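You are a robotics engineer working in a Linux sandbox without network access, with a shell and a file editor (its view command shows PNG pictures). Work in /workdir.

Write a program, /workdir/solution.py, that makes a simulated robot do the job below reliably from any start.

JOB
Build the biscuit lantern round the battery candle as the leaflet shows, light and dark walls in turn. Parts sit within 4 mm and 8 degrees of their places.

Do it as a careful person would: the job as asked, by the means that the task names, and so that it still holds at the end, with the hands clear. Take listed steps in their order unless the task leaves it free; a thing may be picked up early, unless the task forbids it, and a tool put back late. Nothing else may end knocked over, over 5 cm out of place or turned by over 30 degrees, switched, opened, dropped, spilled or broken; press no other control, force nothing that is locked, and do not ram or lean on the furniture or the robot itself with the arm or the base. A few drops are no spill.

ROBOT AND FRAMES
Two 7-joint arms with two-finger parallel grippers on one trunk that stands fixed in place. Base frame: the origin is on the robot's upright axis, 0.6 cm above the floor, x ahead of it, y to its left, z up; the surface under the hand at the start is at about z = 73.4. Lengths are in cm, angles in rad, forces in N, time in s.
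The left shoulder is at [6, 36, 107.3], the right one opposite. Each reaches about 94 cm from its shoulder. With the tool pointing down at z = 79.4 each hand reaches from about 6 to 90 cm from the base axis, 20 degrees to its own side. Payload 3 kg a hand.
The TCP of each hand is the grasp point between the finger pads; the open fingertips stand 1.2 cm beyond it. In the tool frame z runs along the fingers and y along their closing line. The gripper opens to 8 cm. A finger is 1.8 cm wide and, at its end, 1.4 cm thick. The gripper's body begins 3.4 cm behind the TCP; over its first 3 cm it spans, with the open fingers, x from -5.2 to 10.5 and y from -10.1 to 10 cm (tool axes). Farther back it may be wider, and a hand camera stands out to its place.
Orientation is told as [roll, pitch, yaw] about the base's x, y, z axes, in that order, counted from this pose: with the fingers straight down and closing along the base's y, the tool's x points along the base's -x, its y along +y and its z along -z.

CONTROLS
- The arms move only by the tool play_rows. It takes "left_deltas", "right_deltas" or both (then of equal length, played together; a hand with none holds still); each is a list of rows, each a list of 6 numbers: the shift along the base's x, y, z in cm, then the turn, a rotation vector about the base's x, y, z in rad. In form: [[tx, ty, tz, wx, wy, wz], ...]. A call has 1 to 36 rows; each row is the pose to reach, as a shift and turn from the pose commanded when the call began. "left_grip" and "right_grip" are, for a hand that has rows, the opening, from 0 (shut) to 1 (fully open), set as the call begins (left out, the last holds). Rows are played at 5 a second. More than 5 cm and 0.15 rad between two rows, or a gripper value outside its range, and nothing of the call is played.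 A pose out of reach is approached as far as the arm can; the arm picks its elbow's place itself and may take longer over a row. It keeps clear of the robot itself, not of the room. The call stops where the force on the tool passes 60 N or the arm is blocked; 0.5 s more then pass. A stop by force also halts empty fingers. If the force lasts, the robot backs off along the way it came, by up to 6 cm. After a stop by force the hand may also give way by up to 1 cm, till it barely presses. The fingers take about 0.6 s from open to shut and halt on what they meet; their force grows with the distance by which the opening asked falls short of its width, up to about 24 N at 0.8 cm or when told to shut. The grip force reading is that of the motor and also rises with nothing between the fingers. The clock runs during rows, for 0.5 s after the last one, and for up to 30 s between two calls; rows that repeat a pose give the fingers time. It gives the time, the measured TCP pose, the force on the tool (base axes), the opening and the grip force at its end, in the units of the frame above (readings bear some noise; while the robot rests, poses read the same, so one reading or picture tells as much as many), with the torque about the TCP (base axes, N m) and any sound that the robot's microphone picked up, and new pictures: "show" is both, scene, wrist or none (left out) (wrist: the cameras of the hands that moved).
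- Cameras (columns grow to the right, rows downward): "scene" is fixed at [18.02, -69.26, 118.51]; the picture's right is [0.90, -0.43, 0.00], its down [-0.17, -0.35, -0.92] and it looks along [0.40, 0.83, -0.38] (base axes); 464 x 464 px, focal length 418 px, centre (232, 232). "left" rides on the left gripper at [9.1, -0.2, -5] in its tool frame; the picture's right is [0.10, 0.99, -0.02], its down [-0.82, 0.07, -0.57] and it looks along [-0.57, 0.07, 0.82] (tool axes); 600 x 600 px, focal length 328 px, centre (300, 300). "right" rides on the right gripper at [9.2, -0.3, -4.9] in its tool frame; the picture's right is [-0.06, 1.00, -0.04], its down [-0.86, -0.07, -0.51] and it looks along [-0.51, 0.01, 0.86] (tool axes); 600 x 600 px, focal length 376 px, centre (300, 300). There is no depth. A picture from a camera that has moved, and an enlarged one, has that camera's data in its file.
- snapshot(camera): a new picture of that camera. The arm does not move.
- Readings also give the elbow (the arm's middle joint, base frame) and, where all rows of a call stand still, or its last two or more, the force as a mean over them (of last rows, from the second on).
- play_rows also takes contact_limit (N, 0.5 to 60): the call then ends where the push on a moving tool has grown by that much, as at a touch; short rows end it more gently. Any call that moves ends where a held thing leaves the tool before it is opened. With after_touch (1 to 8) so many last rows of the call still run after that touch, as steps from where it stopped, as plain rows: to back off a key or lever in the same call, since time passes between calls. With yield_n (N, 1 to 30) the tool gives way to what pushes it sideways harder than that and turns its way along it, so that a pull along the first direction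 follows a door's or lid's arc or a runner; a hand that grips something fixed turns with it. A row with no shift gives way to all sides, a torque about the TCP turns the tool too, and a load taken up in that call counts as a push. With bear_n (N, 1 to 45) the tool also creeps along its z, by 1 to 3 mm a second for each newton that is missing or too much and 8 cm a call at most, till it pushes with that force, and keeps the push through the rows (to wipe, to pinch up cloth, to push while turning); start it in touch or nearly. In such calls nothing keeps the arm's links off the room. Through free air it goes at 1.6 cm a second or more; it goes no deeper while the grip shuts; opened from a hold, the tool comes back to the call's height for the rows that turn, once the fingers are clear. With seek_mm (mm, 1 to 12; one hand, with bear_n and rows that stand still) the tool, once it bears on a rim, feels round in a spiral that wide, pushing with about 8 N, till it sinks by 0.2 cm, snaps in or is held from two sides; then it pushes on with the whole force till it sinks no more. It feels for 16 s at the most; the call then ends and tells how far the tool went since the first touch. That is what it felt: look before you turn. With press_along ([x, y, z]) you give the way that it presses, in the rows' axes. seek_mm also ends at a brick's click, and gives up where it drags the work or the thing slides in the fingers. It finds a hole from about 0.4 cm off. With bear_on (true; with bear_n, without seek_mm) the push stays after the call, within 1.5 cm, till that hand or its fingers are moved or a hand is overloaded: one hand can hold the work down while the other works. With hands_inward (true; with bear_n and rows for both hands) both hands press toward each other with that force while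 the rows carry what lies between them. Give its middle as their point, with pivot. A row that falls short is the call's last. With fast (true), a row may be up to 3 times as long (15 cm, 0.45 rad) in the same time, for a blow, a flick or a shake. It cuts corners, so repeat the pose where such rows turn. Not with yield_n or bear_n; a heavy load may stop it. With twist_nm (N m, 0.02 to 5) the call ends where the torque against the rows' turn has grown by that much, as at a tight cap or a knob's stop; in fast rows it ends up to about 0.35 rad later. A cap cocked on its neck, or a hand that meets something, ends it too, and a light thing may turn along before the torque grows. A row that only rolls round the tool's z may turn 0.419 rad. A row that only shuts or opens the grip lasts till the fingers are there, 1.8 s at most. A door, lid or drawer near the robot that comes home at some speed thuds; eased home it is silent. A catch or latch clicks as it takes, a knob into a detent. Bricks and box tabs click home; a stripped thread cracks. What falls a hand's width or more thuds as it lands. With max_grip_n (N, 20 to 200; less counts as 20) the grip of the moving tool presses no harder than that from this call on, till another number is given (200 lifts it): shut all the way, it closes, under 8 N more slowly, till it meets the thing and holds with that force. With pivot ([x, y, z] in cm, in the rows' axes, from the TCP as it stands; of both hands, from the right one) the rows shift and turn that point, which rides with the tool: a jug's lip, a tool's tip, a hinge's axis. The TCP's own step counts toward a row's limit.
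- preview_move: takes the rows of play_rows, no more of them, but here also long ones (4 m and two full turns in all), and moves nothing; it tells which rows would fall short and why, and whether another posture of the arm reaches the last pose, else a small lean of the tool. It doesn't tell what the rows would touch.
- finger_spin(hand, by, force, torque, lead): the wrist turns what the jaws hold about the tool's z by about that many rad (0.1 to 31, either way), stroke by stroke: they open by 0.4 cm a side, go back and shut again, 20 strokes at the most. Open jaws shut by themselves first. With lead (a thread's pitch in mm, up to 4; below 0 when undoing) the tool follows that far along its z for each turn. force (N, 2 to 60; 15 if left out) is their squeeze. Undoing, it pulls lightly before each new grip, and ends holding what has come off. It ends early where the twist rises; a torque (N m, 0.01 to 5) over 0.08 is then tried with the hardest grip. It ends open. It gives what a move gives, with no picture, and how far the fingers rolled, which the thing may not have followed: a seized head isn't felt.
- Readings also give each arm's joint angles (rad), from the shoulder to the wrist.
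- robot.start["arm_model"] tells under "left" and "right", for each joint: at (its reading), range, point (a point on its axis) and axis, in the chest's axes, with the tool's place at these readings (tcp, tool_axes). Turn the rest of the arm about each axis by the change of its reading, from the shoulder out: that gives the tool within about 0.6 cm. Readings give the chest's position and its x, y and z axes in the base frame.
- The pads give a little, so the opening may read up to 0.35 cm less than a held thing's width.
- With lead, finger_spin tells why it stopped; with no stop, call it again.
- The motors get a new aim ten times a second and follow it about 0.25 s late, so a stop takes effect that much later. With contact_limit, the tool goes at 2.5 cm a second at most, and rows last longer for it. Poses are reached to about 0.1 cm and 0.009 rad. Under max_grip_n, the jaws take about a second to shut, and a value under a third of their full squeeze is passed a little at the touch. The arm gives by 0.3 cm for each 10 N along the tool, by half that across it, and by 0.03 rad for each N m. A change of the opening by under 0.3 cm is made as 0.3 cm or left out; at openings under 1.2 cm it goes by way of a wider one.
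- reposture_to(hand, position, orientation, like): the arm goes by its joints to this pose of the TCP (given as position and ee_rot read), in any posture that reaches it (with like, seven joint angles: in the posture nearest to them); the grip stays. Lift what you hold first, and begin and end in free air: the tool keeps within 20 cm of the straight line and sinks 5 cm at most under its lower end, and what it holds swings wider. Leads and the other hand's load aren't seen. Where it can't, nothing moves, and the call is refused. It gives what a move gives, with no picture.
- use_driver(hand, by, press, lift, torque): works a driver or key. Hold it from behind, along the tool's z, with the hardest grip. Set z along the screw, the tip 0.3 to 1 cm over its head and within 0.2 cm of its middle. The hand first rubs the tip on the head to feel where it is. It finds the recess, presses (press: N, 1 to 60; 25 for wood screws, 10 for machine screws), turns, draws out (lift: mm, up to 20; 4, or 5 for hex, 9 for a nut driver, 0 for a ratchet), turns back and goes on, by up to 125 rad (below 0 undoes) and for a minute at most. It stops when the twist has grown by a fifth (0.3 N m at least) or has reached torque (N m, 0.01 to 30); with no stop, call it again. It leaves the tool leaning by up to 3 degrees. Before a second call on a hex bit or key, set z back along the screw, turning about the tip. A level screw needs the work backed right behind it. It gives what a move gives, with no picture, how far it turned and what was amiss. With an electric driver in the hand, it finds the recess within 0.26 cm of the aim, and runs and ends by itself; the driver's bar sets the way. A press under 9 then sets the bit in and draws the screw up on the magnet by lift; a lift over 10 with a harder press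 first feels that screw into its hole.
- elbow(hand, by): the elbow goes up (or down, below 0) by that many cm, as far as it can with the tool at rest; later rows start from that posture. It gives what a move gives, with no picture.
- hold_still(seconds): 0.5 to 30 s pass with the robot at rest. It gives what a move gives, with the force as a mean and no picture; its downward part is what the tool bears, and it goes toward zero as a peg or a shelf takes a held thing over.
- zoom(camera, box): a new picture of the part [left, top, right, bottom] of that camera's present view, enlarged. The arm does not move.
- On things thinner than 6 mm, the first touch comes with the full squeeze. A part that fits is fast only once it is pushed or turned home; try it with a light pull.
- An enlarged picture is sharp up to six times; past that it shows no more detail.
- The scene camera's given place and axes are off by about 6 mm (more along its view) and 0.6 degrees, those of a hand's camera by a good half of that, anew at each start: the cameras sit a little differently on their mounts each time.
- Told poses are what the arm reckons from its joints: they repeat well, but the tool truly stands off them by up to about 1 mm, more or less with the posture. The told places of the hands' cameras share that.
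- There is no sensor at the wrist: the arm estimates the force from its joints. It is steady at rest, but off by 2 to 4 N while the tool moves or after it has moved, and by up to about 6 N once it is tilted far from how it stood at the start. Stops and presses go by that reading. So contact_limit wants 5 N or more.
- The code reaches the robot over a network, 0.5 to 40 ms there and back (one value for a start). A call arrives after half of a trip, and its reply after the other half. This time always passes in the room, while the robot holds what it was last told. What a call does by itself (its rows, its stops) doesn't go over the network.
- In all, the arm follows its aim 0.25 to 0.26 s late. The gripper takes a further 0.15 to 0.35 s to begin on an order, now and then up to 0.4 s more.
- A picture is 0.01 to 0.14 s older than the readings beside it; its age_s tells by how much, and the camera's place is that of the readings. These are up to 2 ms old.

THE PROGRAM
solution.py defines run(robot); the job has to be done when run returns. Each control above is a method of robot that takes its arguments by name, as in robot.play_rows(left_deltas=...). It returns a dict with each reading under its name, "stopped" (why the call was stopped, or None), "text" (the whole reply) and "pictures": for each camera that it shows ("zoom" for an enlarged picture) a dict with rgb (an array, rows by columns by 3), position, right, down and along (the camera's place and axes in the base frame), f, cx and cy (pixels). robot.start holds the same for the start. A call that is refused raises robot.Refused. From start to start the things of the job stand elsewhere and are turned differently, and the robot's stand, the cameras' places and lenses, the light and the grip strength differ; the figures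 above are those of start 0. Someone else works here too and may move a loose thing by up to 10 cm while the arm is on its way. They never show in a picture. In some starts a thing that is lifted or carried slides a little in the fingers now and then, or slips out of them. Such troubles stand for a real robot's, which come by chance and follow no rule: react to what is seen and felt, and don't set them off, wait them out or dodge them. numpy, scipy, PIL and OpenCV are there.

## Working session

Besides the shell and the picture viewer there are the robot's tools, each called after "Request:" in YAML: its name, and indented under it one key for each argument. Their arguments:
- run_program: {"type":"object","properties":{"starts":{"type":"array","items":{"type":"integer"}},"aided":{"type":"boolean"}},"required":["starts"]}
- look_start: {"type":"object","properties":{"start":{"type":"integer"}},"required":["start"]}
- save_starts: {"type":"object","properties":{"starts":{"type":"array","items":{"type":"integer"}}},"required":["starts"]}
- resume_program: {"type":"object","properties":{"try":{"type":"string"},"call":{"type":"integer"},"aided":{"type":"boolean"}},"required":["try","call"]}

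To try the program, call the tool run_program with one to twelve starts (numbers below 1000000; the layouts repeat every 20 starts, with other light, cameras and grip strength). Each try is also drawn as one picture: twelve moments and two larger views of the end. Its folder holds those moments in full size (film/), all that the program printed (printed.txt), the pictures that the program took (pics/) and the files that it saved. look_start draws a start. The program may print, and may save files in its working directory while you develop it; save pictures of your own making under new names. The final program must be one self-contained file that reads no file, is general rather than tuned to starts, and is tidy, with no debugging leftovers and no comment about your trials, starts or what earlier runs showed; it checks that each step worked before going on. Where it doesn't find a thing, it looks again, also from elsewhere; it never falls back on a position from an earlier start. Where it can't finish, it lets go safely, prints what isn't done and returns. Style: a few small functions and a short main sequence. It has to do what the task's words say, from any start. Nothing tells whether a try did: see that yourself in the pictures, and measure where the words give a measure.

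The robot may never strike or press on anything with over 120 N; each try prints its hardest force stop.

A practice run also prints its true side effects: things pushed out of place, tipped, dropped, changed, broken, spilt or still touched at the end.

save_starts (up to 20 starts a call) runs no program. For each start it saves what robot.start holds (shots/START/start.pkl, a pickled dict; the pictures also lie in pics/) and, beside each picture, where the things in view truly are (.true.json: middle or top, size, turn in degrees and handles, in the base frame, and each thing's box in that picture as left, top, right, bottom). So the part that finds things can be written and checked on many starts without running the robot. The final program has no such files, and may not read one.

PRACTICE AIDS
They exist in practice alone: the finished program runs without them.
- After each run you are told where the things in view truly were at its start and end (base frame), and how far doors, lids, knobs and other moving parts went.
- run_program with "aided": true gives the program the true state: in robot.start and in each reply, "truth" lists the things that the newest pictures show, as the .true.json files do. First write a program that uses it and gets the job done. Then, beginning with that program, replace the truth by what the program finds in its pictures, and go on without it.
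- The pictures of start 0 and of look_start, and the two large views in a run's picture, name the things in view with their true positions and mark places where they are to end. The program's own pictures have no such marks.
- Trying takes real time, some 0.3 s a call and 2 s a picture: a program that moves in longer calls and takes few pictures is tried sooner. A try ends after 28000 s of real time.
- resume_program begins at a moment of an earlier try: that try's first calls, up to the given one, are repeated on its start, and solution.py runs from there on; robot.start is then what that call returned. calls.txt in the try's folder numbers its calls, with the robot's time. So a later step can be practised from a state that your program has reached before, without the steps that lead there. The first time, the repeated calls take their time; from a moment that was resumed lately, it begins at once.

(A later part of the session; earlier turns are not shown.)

View /workdir/v/all_scene.jpg

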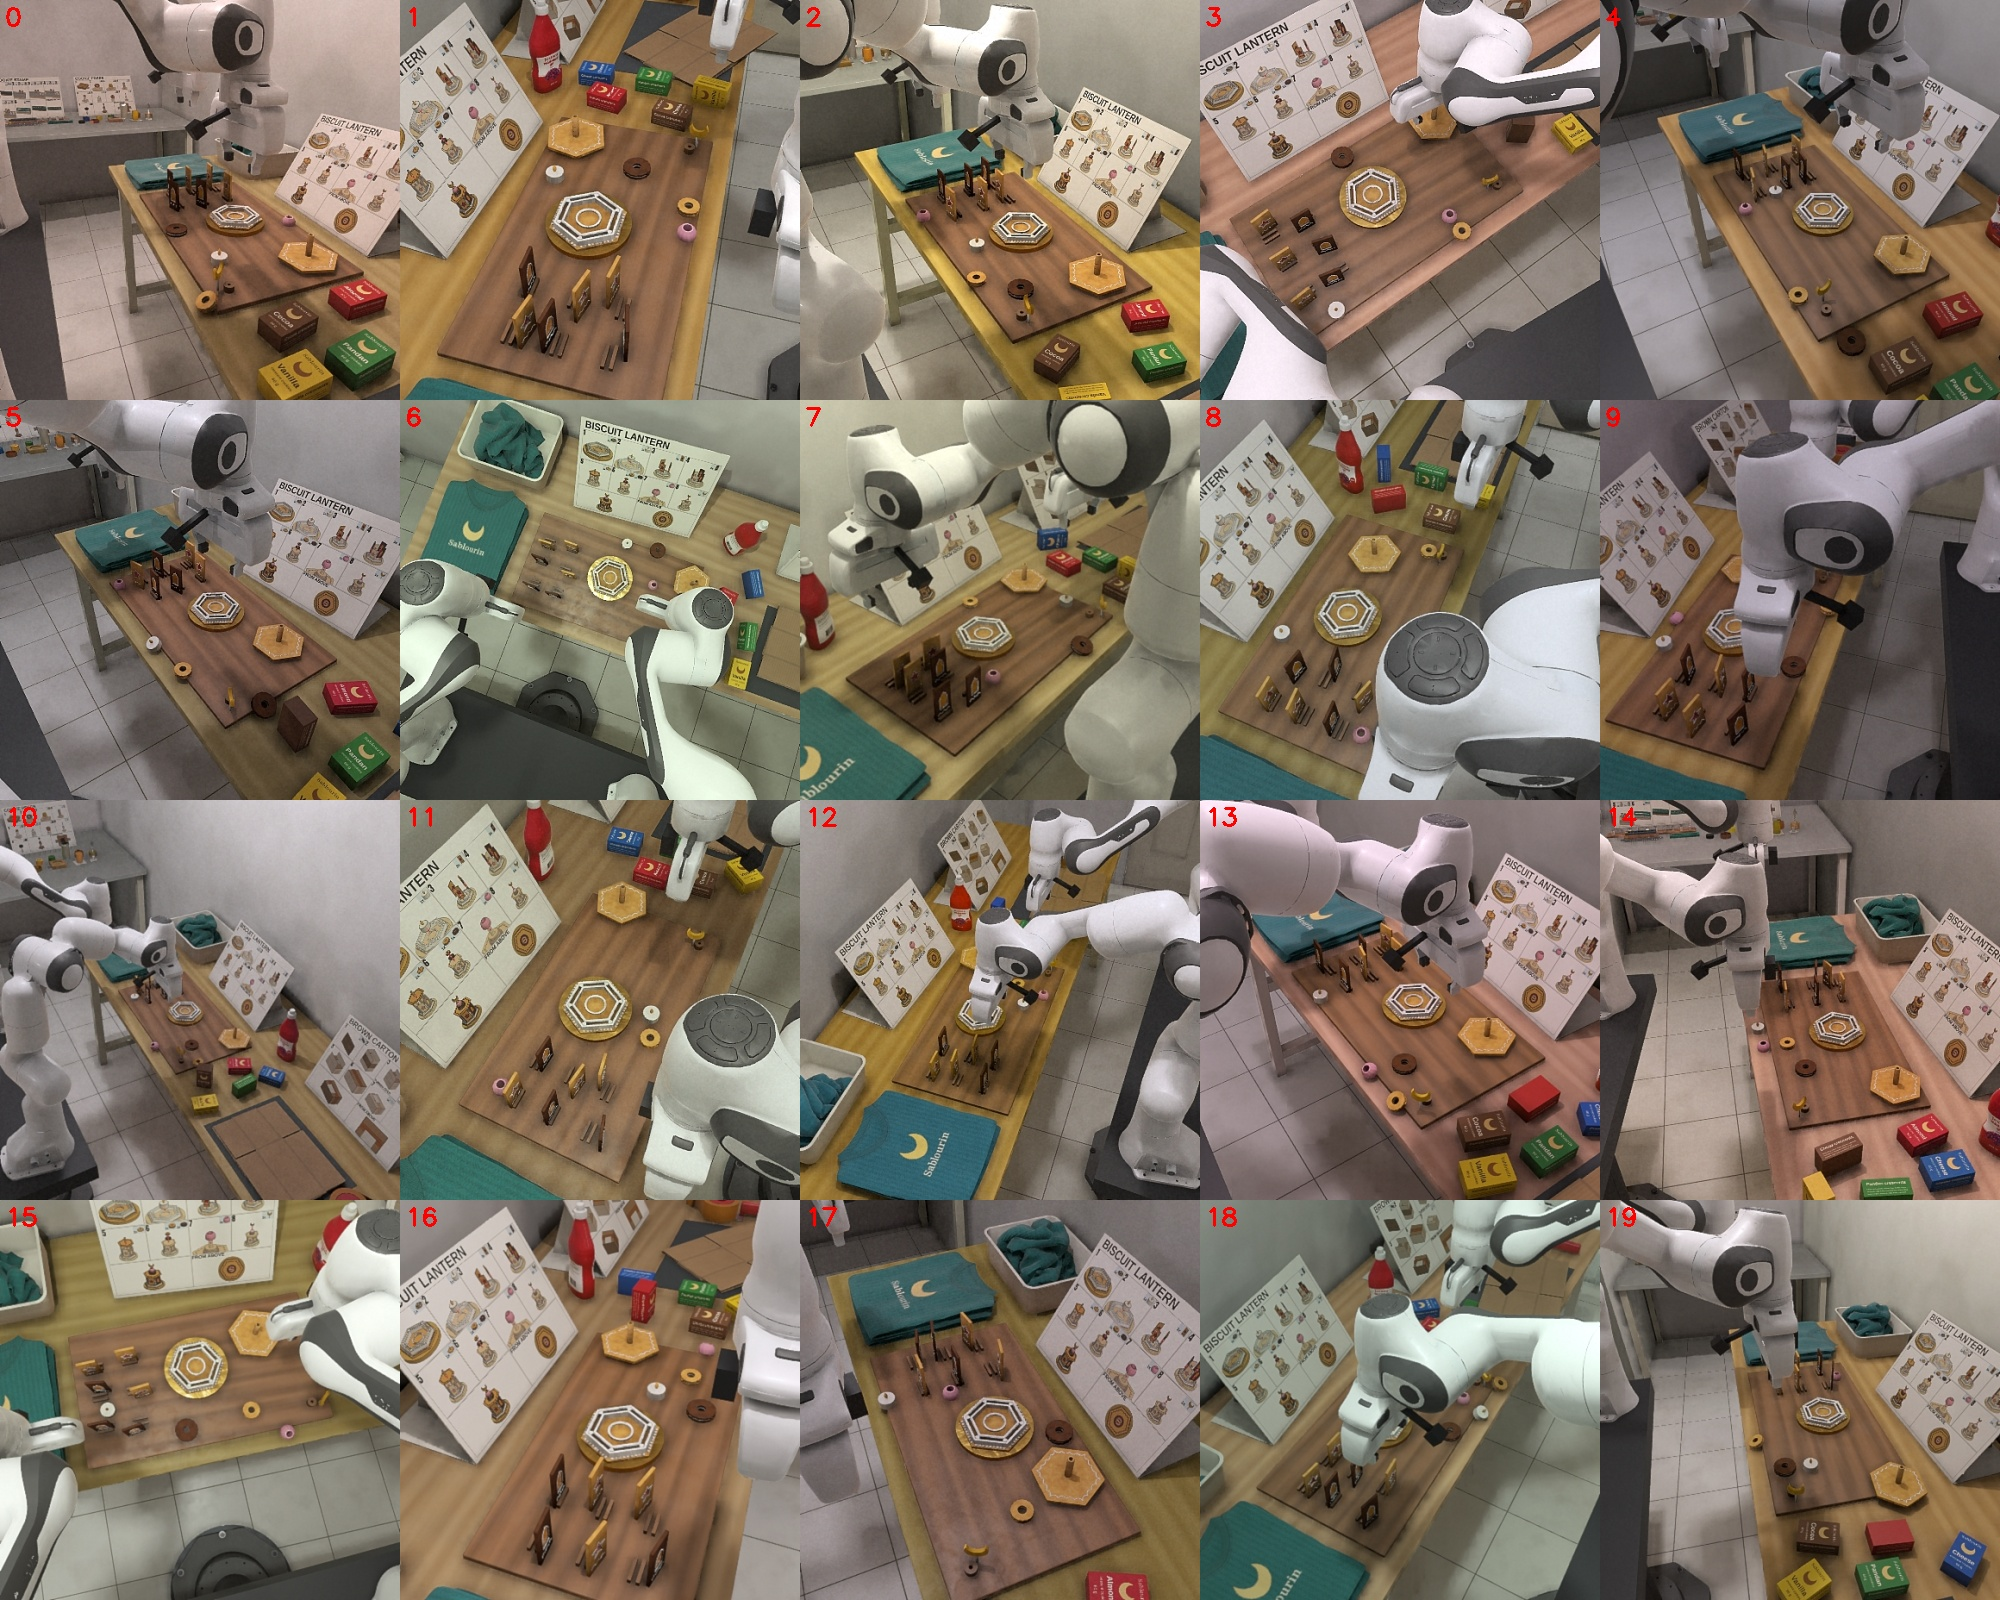

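View /workdir/v/all_left.jpg

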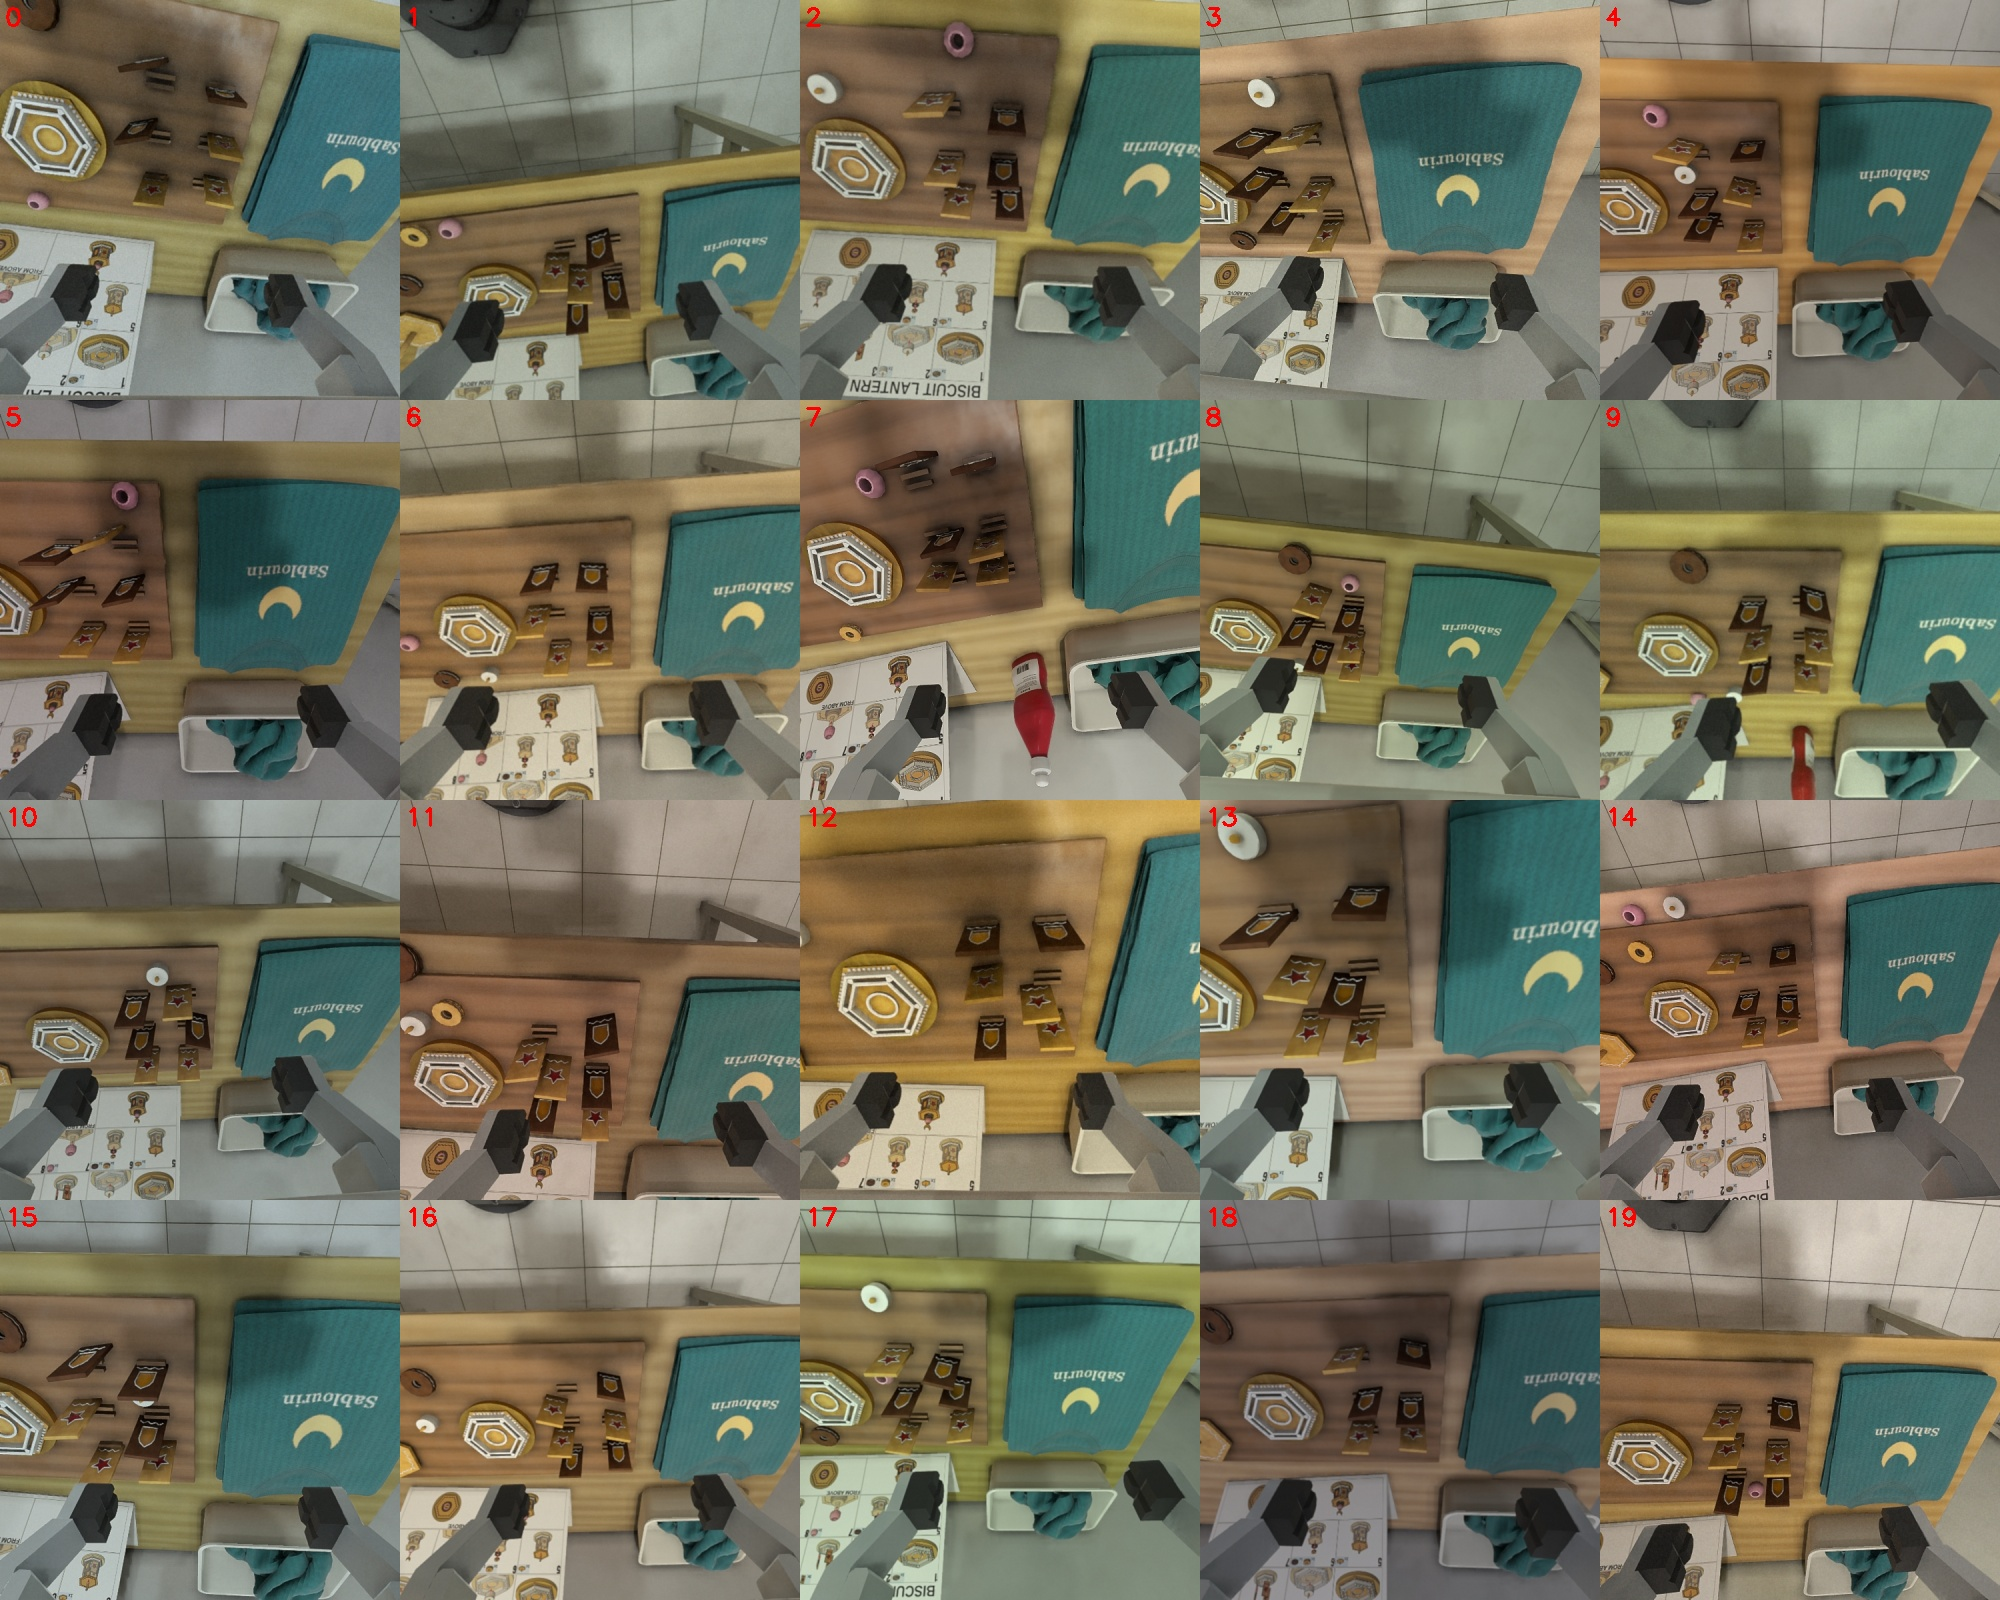

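```bash
cd /workdir; cat > lay.py <<'E'
import json,glob,numpy as np,cv2
ims=[]
for s in range(20):
    T={}
    for f in glob.glob(f'shots/{s}/pics/*.true.json'):
        for t in json.load(open(f))['things']:
            T[(t['name'],tuple(t['centre']))]=t
    im=np.full((300,500,3),255,np.uint8)
    def P(x,y): return (int((58-y)*5),int((92-x)*5))
    col={'arch':(0,0,120),'star':(0,160,255),'batt':(150,150,150),'cres':(0,200,200),'larg':(0,0,60),'smal':(0,130,255),'meri':(255,0,255)}
    for k,t in T.items():
        c=t['centre'];a=np.radians(t['yaw']);w,h,_=t['size']
        cc=col.get(t['name'][:4],(0,150,0))
        if abs(w-h)<.05: cv2.circle(im,P(*c[:2]),int(w*2.5),cc,2 if not t['tilt'] else -1)
        else:
            pts=[P(c[0]+np.cos(a)*i*w/2-np.sin(a)*j*h/2,c[1]+np.sin(a)*i*w/2+np.cos(a)*j*h/2) for i,j in[(1,1),(1,-1),(-1,-1),(-1,1)]]
            cv2.polylines(im,[np.array(pts)],True,cc,2)
        if t['tilt'] and 'pack' not in t['name']: print(s,t['name'],t['tilt'],t['centre'])
        if 'base' in t['name']: print(s,'base',c,t['size'],t['yaw'],t['foot_top_z'])
    cv2.putText(im,str(s),(5,25),0,.8,(0,0,255),2);cv2.rectangle(im,(0,0),(499,299),(0,0,0))
    ims.append(im)
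cv2.imwrite('v/lay.png',np.vstack([np.hstack(ims[i*4:i*4+4]) for i in range(5)]))
E
python3 lay.py
```

```text
0 small ring biscuit 26 [42.5, -19.7, 74.9]
0 base [64.3, 7.3, 76.1] [16.0, 16.0, 3.0] -93.0 [74.6, 77.6]
1 base [69.0, 19.4, 77.4] [15.9, 15.9, 3.0] -86.0 [76.0, 78.9]
2 base [63.1, -1.2, 76.6] [16.0, 16.0, 3.0] -94.0 [75.1, 78.1]
3 base [58.4, 16.2, 77.1] [15.9, 15.9, 3.0] -84.0 [75.6, 78.6]
4 base [65.3, 0.3, 76.0] [14.8, 14.8, 2.8] -95.0 [74.6, 77.3]
5 battery candle 27 [46.1, -0.2, 75.6]
5 large ring biscuit 23 [55.6, -29.3, 75.0]
5 base [66.4, 0.3, 75.9] [15.3, 15.3, 2.9] -93.0 [74.5, 77.4]
6 small ring biscuit 27 [50.8, -25.0, 76.2]
6 base [69.5, -2.8, 77.3] [15.2, 15.2, 2.8] -89.0 [75.9, 78.8]
7 large ring biscuit 20 [41.2, -0.2, 74.7]
7 base [58.8, 14.4, 75.8] [14.9, 14.9, 2.8] -84.0 [74.4, 77.2]
8 base [74.1, 16.0, 76.8] [15.5, 15.5, 2.9] -89.0 [75.3, 78.2]
9 meringue dome 38 [80.5, 1.0, 76.3]
9 base [65.0, 2.4, 77.1] [15.1, 15.1, 2.8] -96.0 [75.7, 78.5]
10 meringue dome 31 [54.1, -9.9, 76.3]
10 base [73.6, 2.0, 77.2] [14.9, 14.9, 2.8] -91.0 [75.8, 78.6]
11 large ring biscuit 15 [49.4, -3.3, 74.7]
11 base [69.5, -1.8, 75.9] [14.9, 14.9, 2.8] -95.0 [74.5, 77.3]
12 base [63.5, 11.2, 77.4] [16.0, 16.0, 3.0] -87.0 [75.9, 78.9]
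14 base [69.4, 14.8, 75.6] [14.8, 14.8, 2.8] -83.0 [74.2, 76.9]
15 meringue dome 28 [48.0, -20.7, 75.0]
16 meringue dome 31 [61.5, -18.6, 75.4]
18 battery candle 31 [49.7, -12.8, 75.7]
18 small ring biscuit 25 [50.6, -25.3, 74.8]
18 base [69.8, 3.8, 76.1] [15.7, 15.7, 3.0] -88.0 [74.6, 77.5]
19 small ring biscuit 22 [45.3, 4.0, 75.9]
19 base [66.2, 8.9, 77.2] [15.7, 15.7, 2.9] -94.0 [75.7, 78.7]
```

View /workdir/v/lay.png

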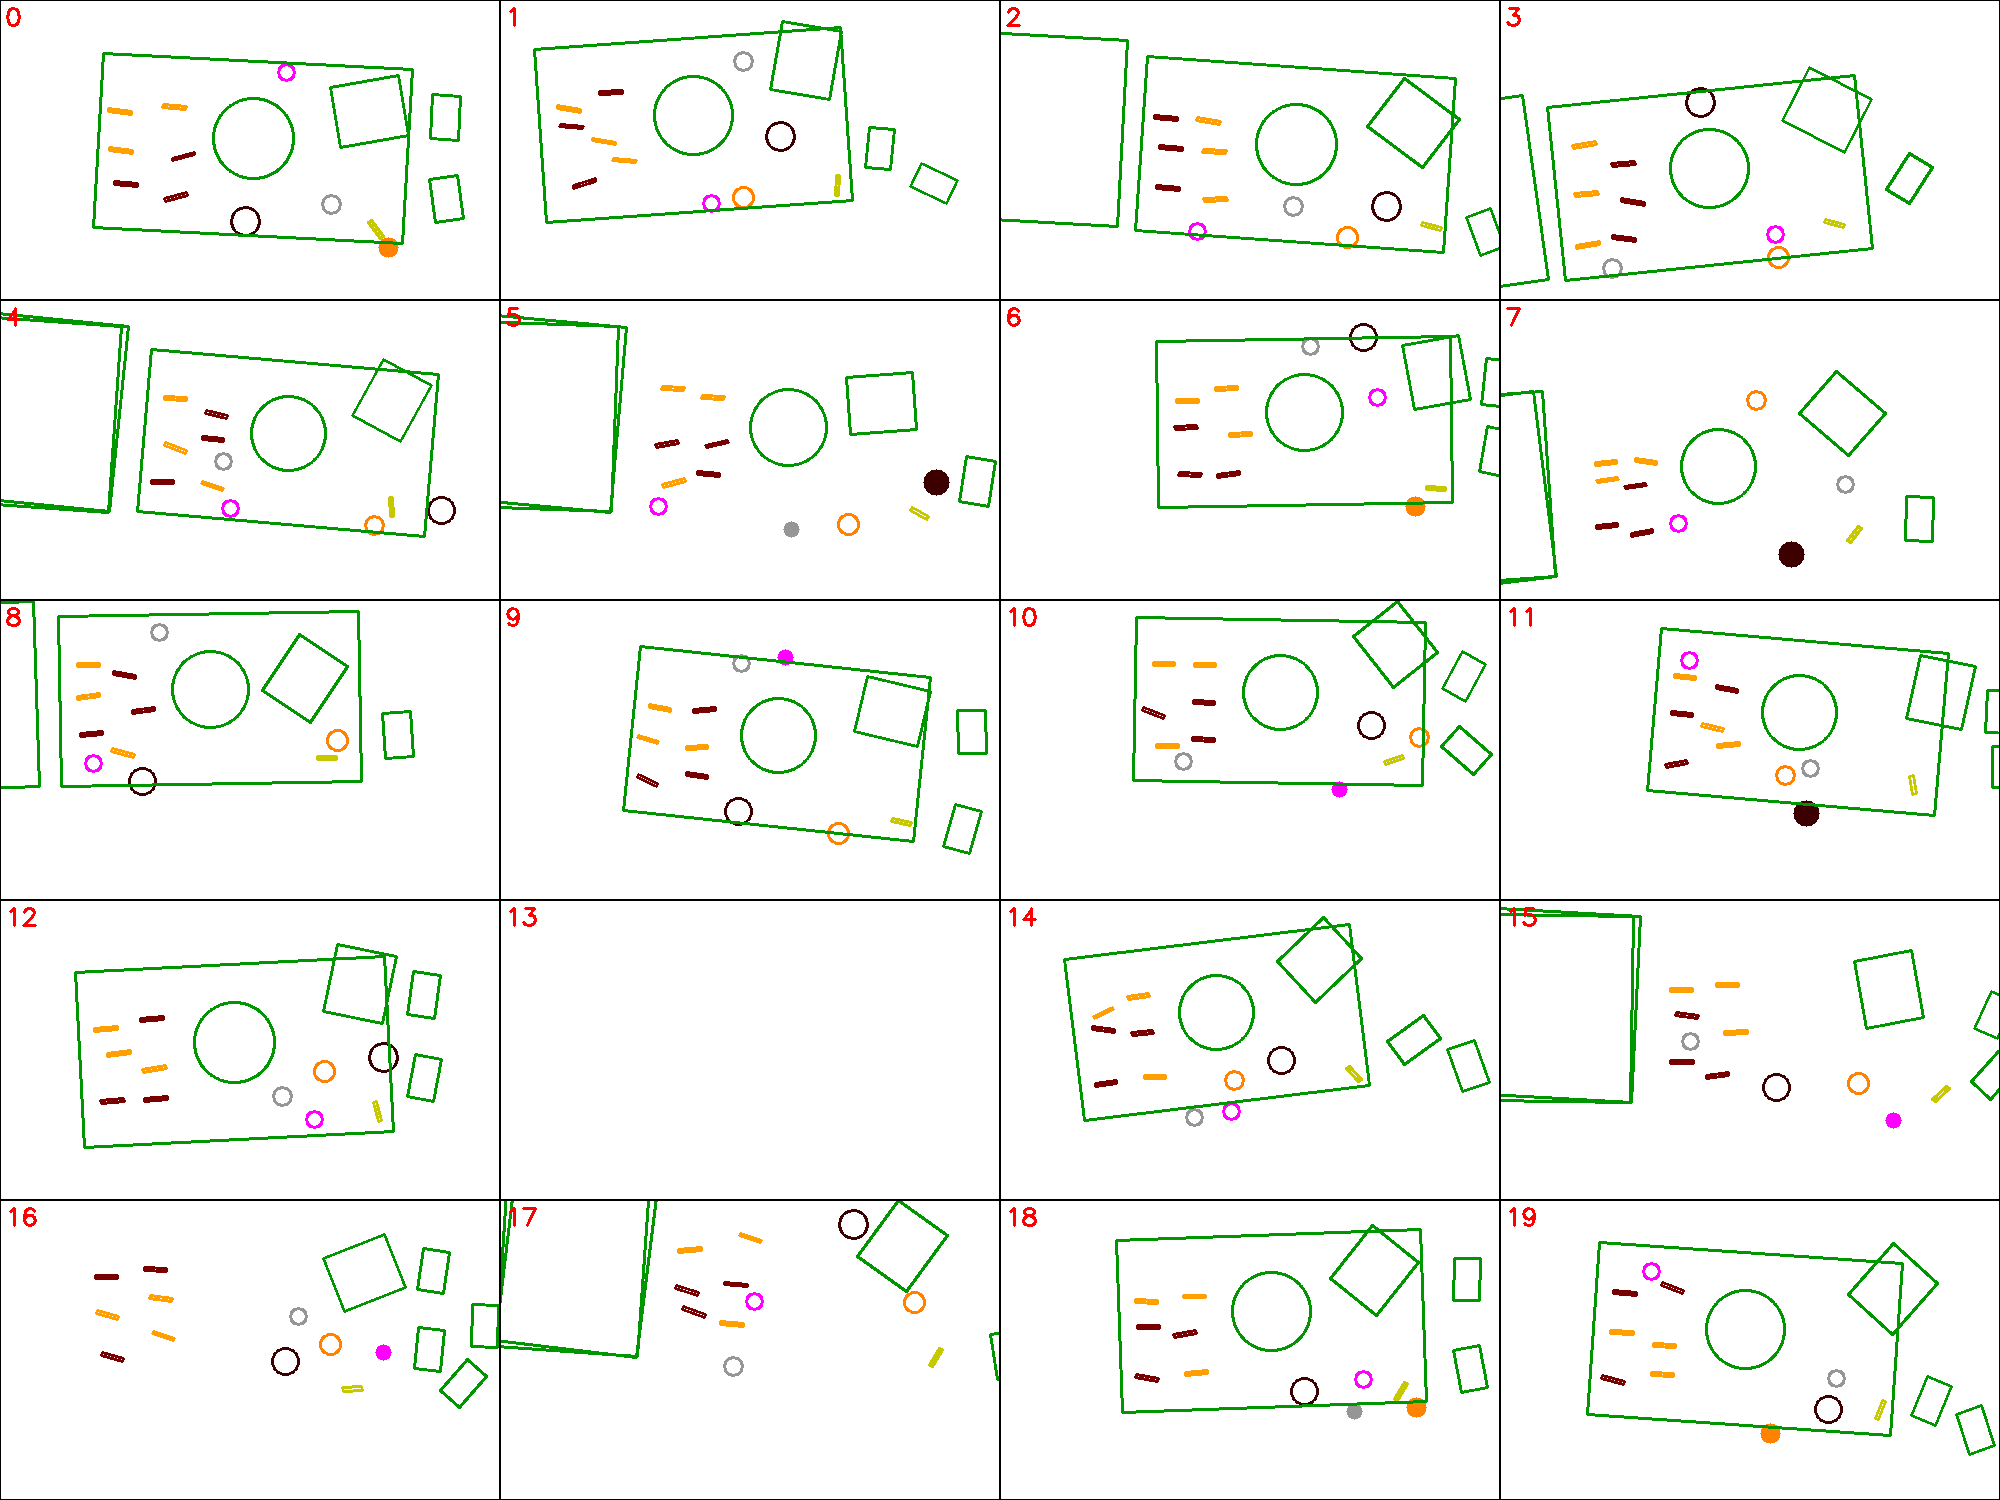

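```bash
cd /workdir; cat > base0.py <<'E'
import numpy as np, cv2, pickle, time
from scipy.spatial.transform import Rotation as Rot
R0=np.diag([-1.,1,-1])
def rz(a): return Rot.from_rotvec([0,0,a]).as_matrix()
def ry(a): return Rot.from_rotvec([0,a,0]).as_matrix()
def rx(a): return Rot.from_rotvec([a,0,0]).as_matrix()
class Arm:
    def __init__(s,robot,side):
        s.r=robot;s.side=side;s.read(robot.start);s.cp=s.p.copy();s.cR=s.R.copy()
        pic=robot.start['pictures'].get(side) or robot.snapshot(camera=side)['pictures'][side]
        s.cam_p=s.R.T@(np.array(pic['position'])-s.p)
        s.cam_R=s.R.T@np.array([pic['right'],pic['down'],pic['along']]).T
        s.f=pic['f']
    def read(s,d):
        s.last=d
        s.p=np.array(d[s.side+'_position'],float);s.R=Rot.from_euler('xyz',d[s.side+'_ee_rot']).as_matrix()@R0
        s.F=np.array(d[s.side+'_wrist_force']);s.gap=d[s.side+'_finger_gap']
    def go(s,p,R=None,step=3.,hold=0,**k):
        R=s.cR if R is None else R
        p=np.array(p,float)
        d=p-s.cp;w=Rot.from_matrix(R@s.cR.T).as_rotvec()
        n=int(max(1,np.ceil(np.linalg.norm(d)/step),np.ceil(np.linalg.norm(w)/.13)))
        rows=[list(np.r_[d,w]*min(i+1,n)/n) for i in range(n+hold)]
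        if 'grip' in k: k[s.side+'_grip']=k.pop('grip')
        r=s.r.play_rows(**{s.side+'_deltas':rows},**k);s.read(r)
        if r['stopped']: print('STOP',r['stopped']);s.cp=s.p.copy();s.cR=s.R.copy()
        else: s.cp=p;s.cR=R
        return r
    def aim(s,target,R,dist):
        return s.go(np.array(target)-R@(s.cam_p+s.cam_R[:,2]*dist),R)
    def zoom(s,target,rad):
        q=s.cam_R.T@(s.R.T@(np.array(target)-s.p)-s.cam_p)
        u=q[:2]/q[2]*s.f+300;h=min(300,rad/q[2]*s.f);u=np.clip(u,h,600-h)
        return s.r.zoom(camera=s.side,box=[int(u[0]-h),int(u[1]-h),int(u[0]+h),int(u[1]+h)])
E
cat base0.py > solution.py; cat >> solution.py <<'E'
def run(robot):
    L=Arm(robot,'left');R=Arm(robot,'right')
    L.go([45,45,110])
    r=R.aim([90,7,86],ry(-.4)@R0,42);print(r['text'])
    r=robot.snapshot(camera='right');print(r['text'])
    for b in [(60,150,300,390),(300,150,540,390),(60,270,300,510),(300,270,540,510)]:
        r=robot.zoom(camera='right',box=list(b))
    print(r['text'],{k:(v if k!='rgb' else v.shape) for k,v in r['pictures']['zoom'].items()}, r.keys())
    for t,rad in [([64.3,7.3,77],9),([51.1,-8.3,76.4],4),([69.7,-15.9,77],8),([47.8,8.9,75.3],4),([77.4,.8,75.7],3),([46.1,-17.2,77.7],5)]:
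        R.aim(t,ry(.5)@R0,24);R.zoom(t,rad)
        R.aim(t,ry(-.3)@R0,26);r=R.zoom(t,rad);print(r.get('time_s'))
    R.go([45,-30,105],R0)
    for t in [[52.6,22.8,79],[61.9,33.8,79]]:
        L.aim(t,ry(-.2)@R0,26);L.zoom(t,7)
    L.aim([61,28,83],ry(.6)@R0,24);L.zoom([61,28,83],14)
E
```

```text
(no output)
```

Request:
run_program:
  starts: [0]
  aided: true

```text
start 0: the program ran to its end; ended at 41 s after 38 calls; force stops 0; side effects: none; picture: runs/002_start0/film.png
truly, at the start (base frame, cm): battery candle middle [51.1, -8.3, 76.4], turned 148.0 degrees; star wall middle [61.9, 33.8, 79.0], turned -96.0 degrees; arch wall middle [55.2, 32.8, 79.0], turned -93.0 degrees; star wall middle [70.6, 23.1, 79.0], turned -93.0 degrees; arch wall middle [52.6, 22.8, 79.0], turned 103.0 degrees; star wall middle [69.7, 34.0, 79.0], turned 82.0 degrees; arch wall middle [60.7, 21.3, 79.0], turned -75.0 degrees; lantern roof middle [69.7, -15.9, 77.9], turned -80.0 degrees; large ring biscuit middle [47.8, 8.9, 75.3], turned 8.0 degrees; small ring biscuit middle [42.5, -19.7, 74.9], turned -103.0 degrees; meringue dome middle [77.4, 0.8, 75.7], turned 79.0 degrees; crescent topper middle [46.1, -17.2, 77.7], turned 38.0 degrees; cookie pack middle [52.2, -31.3, 75.2], turned -82.0 degrees; lantern base middle [64.3, 7.3, 76.1], turned -93.0 degrees; wooden parts board middle [62.3, 7.4, 74.7], turned -93.0 degrees; cookie pack middle [68.5, -31.1, 75.2], turned -93.0 degrees
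truly, at the end (base frame, cm): battery candle middle [51.1, -8.3, 76.4], turned 148.0 degrees; star wall middle [61.9, 33.8, 79.0], turned -96.0 degrees; arch wall middle [55.2, 32.8, 79.0], turned -93.0 degrees; star wall middle [70.6, 23.1, 79.0], turned -93.0 degrees; arch wall middle [52.6, 22.8, 79.0], turned 103.0 degrees; star wall middle [69.7, 34.0, 79.0], turned 82.0 degrees; arch wall middle [60.7, 21.3, 79.0], turned -75.0 degrees; lantern roof middle [69.7, -15.9, 77.9], turned -80.0 degrees; large ring biscuit middle [47.8, 8.9, 75.3], turned 8.0 degrees; small ring biscuit middle [42.5, -19.7, 74.9], turned -103.0 degrees; meringue dome middle [77.4, 0.8, 75.7], turned 79.0 degrees; crescent topper middle [46.1, -17.2, 77.7], turned 38.0 degrees; lantern base middle [64.3, 7.3, 76.1], turned -93.0 degrees; wooden parts board middle [62.3, 7.4, 74.7], turned -93.0 degrees; folded teal t-shirt middle [66.4, 56.3, 76.4], turned -92.0 degrees; folded teal t-shirt middle [67.0, 55.5, 74.4], turned -94.0 degrees
time_s: 4.4
left_position: [44.99, 44.96, 110.0]
left_ee_rot: [0.002, 0.0, 0.0]
left_wrist_force: [0.1, 0.1, -1.3]
left_moment: [-0.1, 0.01, 0.04]
left_finger_gap: 7.99
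left_finger_force: 0.0
left_joint angles: [-0.061, -0.48, -0.148, 2.475, -0.077, 1.143, -0.161]
left_elbow: [-1.41, 36.79, 139.11]
right_position: [66.64, 7.05, 110.16]
right_ee_rot: [0.0, -0.396, -0.003]
right_wrist_force: [-2.2, 1.2, 2.2]
right_moment: [-0.12, -0.2, 0.09]
right_finger_gap: 7.99
right_finger_force: 0.0
right_joint angles: [0.559, 0.44, 0.129, 1.485, -0.372, 0.935, 0.852]
right_elbow: [23.12, -24.0, 132.4]
right joints allow a turn about the tool's z of: [1.222, -4.712]
chest position: [-0.02, -0.04, 107.31]
chest axes: [[1.0, 0.0, 0.0001], [0.0, 1.0, 0.0003], [-0.0001, -0.0003, 1.0]]
taken
2.50 times; it has an f, cx and cy of its own {'position': array([ 56.3 ,   6.87, 111.11]), 'right': array([0.0443, 0.9971, 0.0628]), 'down': array([ 0.5973, -0.0768,  0.7984]), 'along': array([ 0.8009,  0.0021, -0.5989]), 'f': 940.1, 'cx': 0.0, 'cy': 75.0, 'age_s': 0.036, 'rgb': (600, 600, 3)} dict_keys(['stopped', 'text', '2.50 times; it has an f, cx and cy of its own', 'truth', 'pictures'])
None
None
None
None
None
None
```

```bash
cd /workdir; ls runs/002_start0 runs/002_start0/pics | head -70; cat runs/002_start0/calls.txt | cut -c1-120 | head -20; cat > mont.py <<'E'
import sys,cv2,numpy as np
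def mont(ims,out,cols=4,size=450,labels=None):
    L=[]
    for i,im in enumerate(ims):
        if isinstance(im,str): lab=im.split('/')[-1][:12];im=cv2.imread(im)
        else: lab=''
        if labels: lab=labels[i]
        im=cv2.resize(im,(size,size*im.shape[0]//im.shape[1]),interpolation=cv2.INTER_AREA).copy();cv2.putText(im,lab,(3,14),0,.45,(0,255,0),1);L.append(im)
    while len(L)%cols: L.append(L[0]*0)
    cv2.imwrite(out,np.vstack([np.hstack(L[i:i+cols]) for i in range(0,len(L),cols)]))
if __name__=='__main__': mont(sys.argv[4:],sys.argv[1],int(sys.argv[2]),int(sys.argv[3]))
E
python3 -c "
from mont import *
import glob
f=sorted(glob.glob('runs/002_start0/pics/*zoom*.png'))
print(len(f))
mont([cv2.imread(x)[::-1,::-1] for x in f[:4][::-1]],'v/a.jpg',2,600)
mont(f[4:],'v/b.jpg',4,480)
"
```

```text
runs/002_start0:
calls.txt
film
film.png
pics
printed.txt
solution.py

runs/002_start0/pics:
000_left.json
000_left.png
000_right.json
000_right.png
000_scene.json
000_scene.png
003_right.json
003_right.png
004_zoom.json
004_zoom.png
005_zoom.json
005_zoom.png
006_zoom.json
006_zoom.png
007_zoom.json
007_zoom.png
010_zoom.json
010_zoom.png
012_zoom.json
012_zoom.png
014_zoom.json
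014_zoom.png
017_zoom.json
017_zoom.png
019_zoom.json
019_zoom.png
022_zoom.json
022_zoom.png
024_zoom.json
024_zoom.png
026_zoom.json
026_zoom.png
029_zoom.json
029_zoom.png
031_zoom.json
031_zoom.png
033_zoom.json
033_zoom.png
036_zoom.json
036_zoom.png
039_zoom.json
039_zoom.png
042_zoom.json
042_zoom.png
044_zoom.json
044_zoom.png
1 2.1 s play_rows
2 4.4 s play_rows
3 4.5 s snapshot
4 4.5 s zoom
5 4.5 s zoom
6 4.5 s zoom
7 4.5 s zoom
8 6.1 s play_rows
9 6.1 s zoom
10 8.4 s play_rows
11 8.4 s zoom
12 10.4 s play_rows
13 10.5 s zoom
14 12.5 s play_rows
15 12.5 s zoom
16 15.6 s play_rows
17 15.6 s zoom
18 18.3 s play_rows
19 18.3 s zoom
20 20.6 s play_rows
19
```

View /workdir/v/a.jpg

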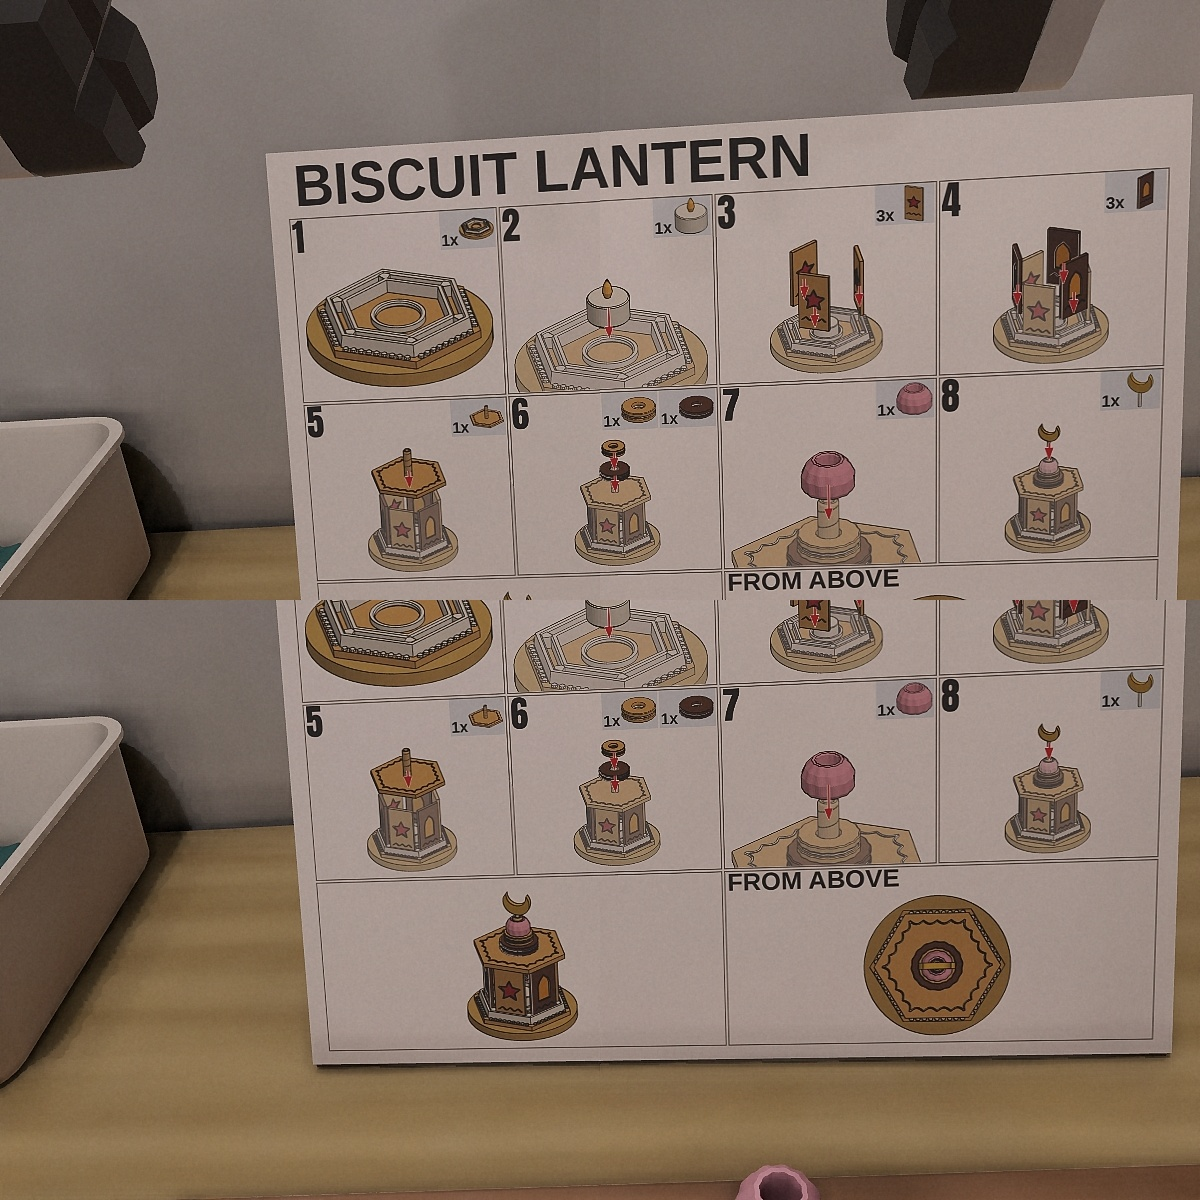

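View /workdir/v/b.jpg

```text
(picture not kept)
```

```bash
cd /workdir
cat base0.py > solution.py; cat >> solution.py <<'E'
LOG=[]
def run(robot):
    L=Arm(robot,'left');R=Arm(robot,'right')
    def shot(a,tag,t,rad):
        r=a.zoom(t,rad);L.read(a.last);R.read(a.last)
        LOG.append(dict(tag=tag,side=a.side,pic=r['pictures']['zoom'],L=(L.p,L.R),R=(R.p,R.R)))
    t0=time.time()
    R.go([55,-15,105])
    L.aim([53,-15,112],rz(-1.57)@ry(-.9)@R0,45);shot(L,'hand0',[53,-15,112],16);shot(L,'fing0',[55,-15,106],5)
    R.go([55,-15,105],rz(1.57)@R0,grip=.25);shot(L,'hand90',[53,-15,112],16);shot(L,'fing90',[55,-15,106],5)
    print(robot.preview_move(right_deltas=[[0,0,0,0,0,1.5],[0,0,0,0,0,3.],[40,0,-20,0,0,1.]]))
    print(robot.preview_move(right_deltas=[[0,0,0,0,0,.5],[10,0,-10,0,0,1.]]))
    L.go([50,45,110],R0)
    R.go([55,-15,105],R0,grip=1)
    for az,pi in [(0,.55),(1.5,.3),(-1,.3),(2.6,0),(0,-.3),(1.5,-.3)]:
        R.aim([64.3,7.3,77],rz(az)@ry(pi)@R0,30);shot(R,'base',[64.3,7.3,77],9)
    R.go([40,-10,100],R0)
    for tag,t,rad in [('base',[64.3,7.3,76],9),('candle',[51.1,-8.3,76.4],3),('large',[47.8,8.9,75.3],3.5)]:
        R.aim(t,ry(-.7)@R0,36);shot(R,tag,t,rad)
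    R.aim([69.7,-15.9,77],rz(-.12)@ry(-.85)@R0,48);shot(R,'roof',[69.7,-15.9,77.5],8)
    R.go([36,-10,95]);
    R.aim([46.1,-17.2,77.7],rz(-.9)@ry(-.7)@R0,26);shot(R,'cres',[46.1,-17.2,77.7],3.6)
    R.go([45,-10,100],R0)
    R.aim([77.4,.8,75.7],rz(.5)@ry(-.45)@R0,28);shot(R,'dome',[77.4,.8,75.7],2.5)
    R.go([60,-5,100],R0)
    R.aim([90,7,86],ry(-.4)@R0,42)
    for b in [(130,310,230,410),(210,310,310,410),(290,240,390,340),(370,240,470,340),(310,180,410,280),(130,170,230,270)]:
        LOG.append(dict(tag='leaf',pic=robot.zoom(camera='right',box=list(b))['pictures']['zoom']))
    pickle.dump(LOG,open('log.pkl','wb'));print('real',time.time()-t0)
E
```

```text
(no output)
```

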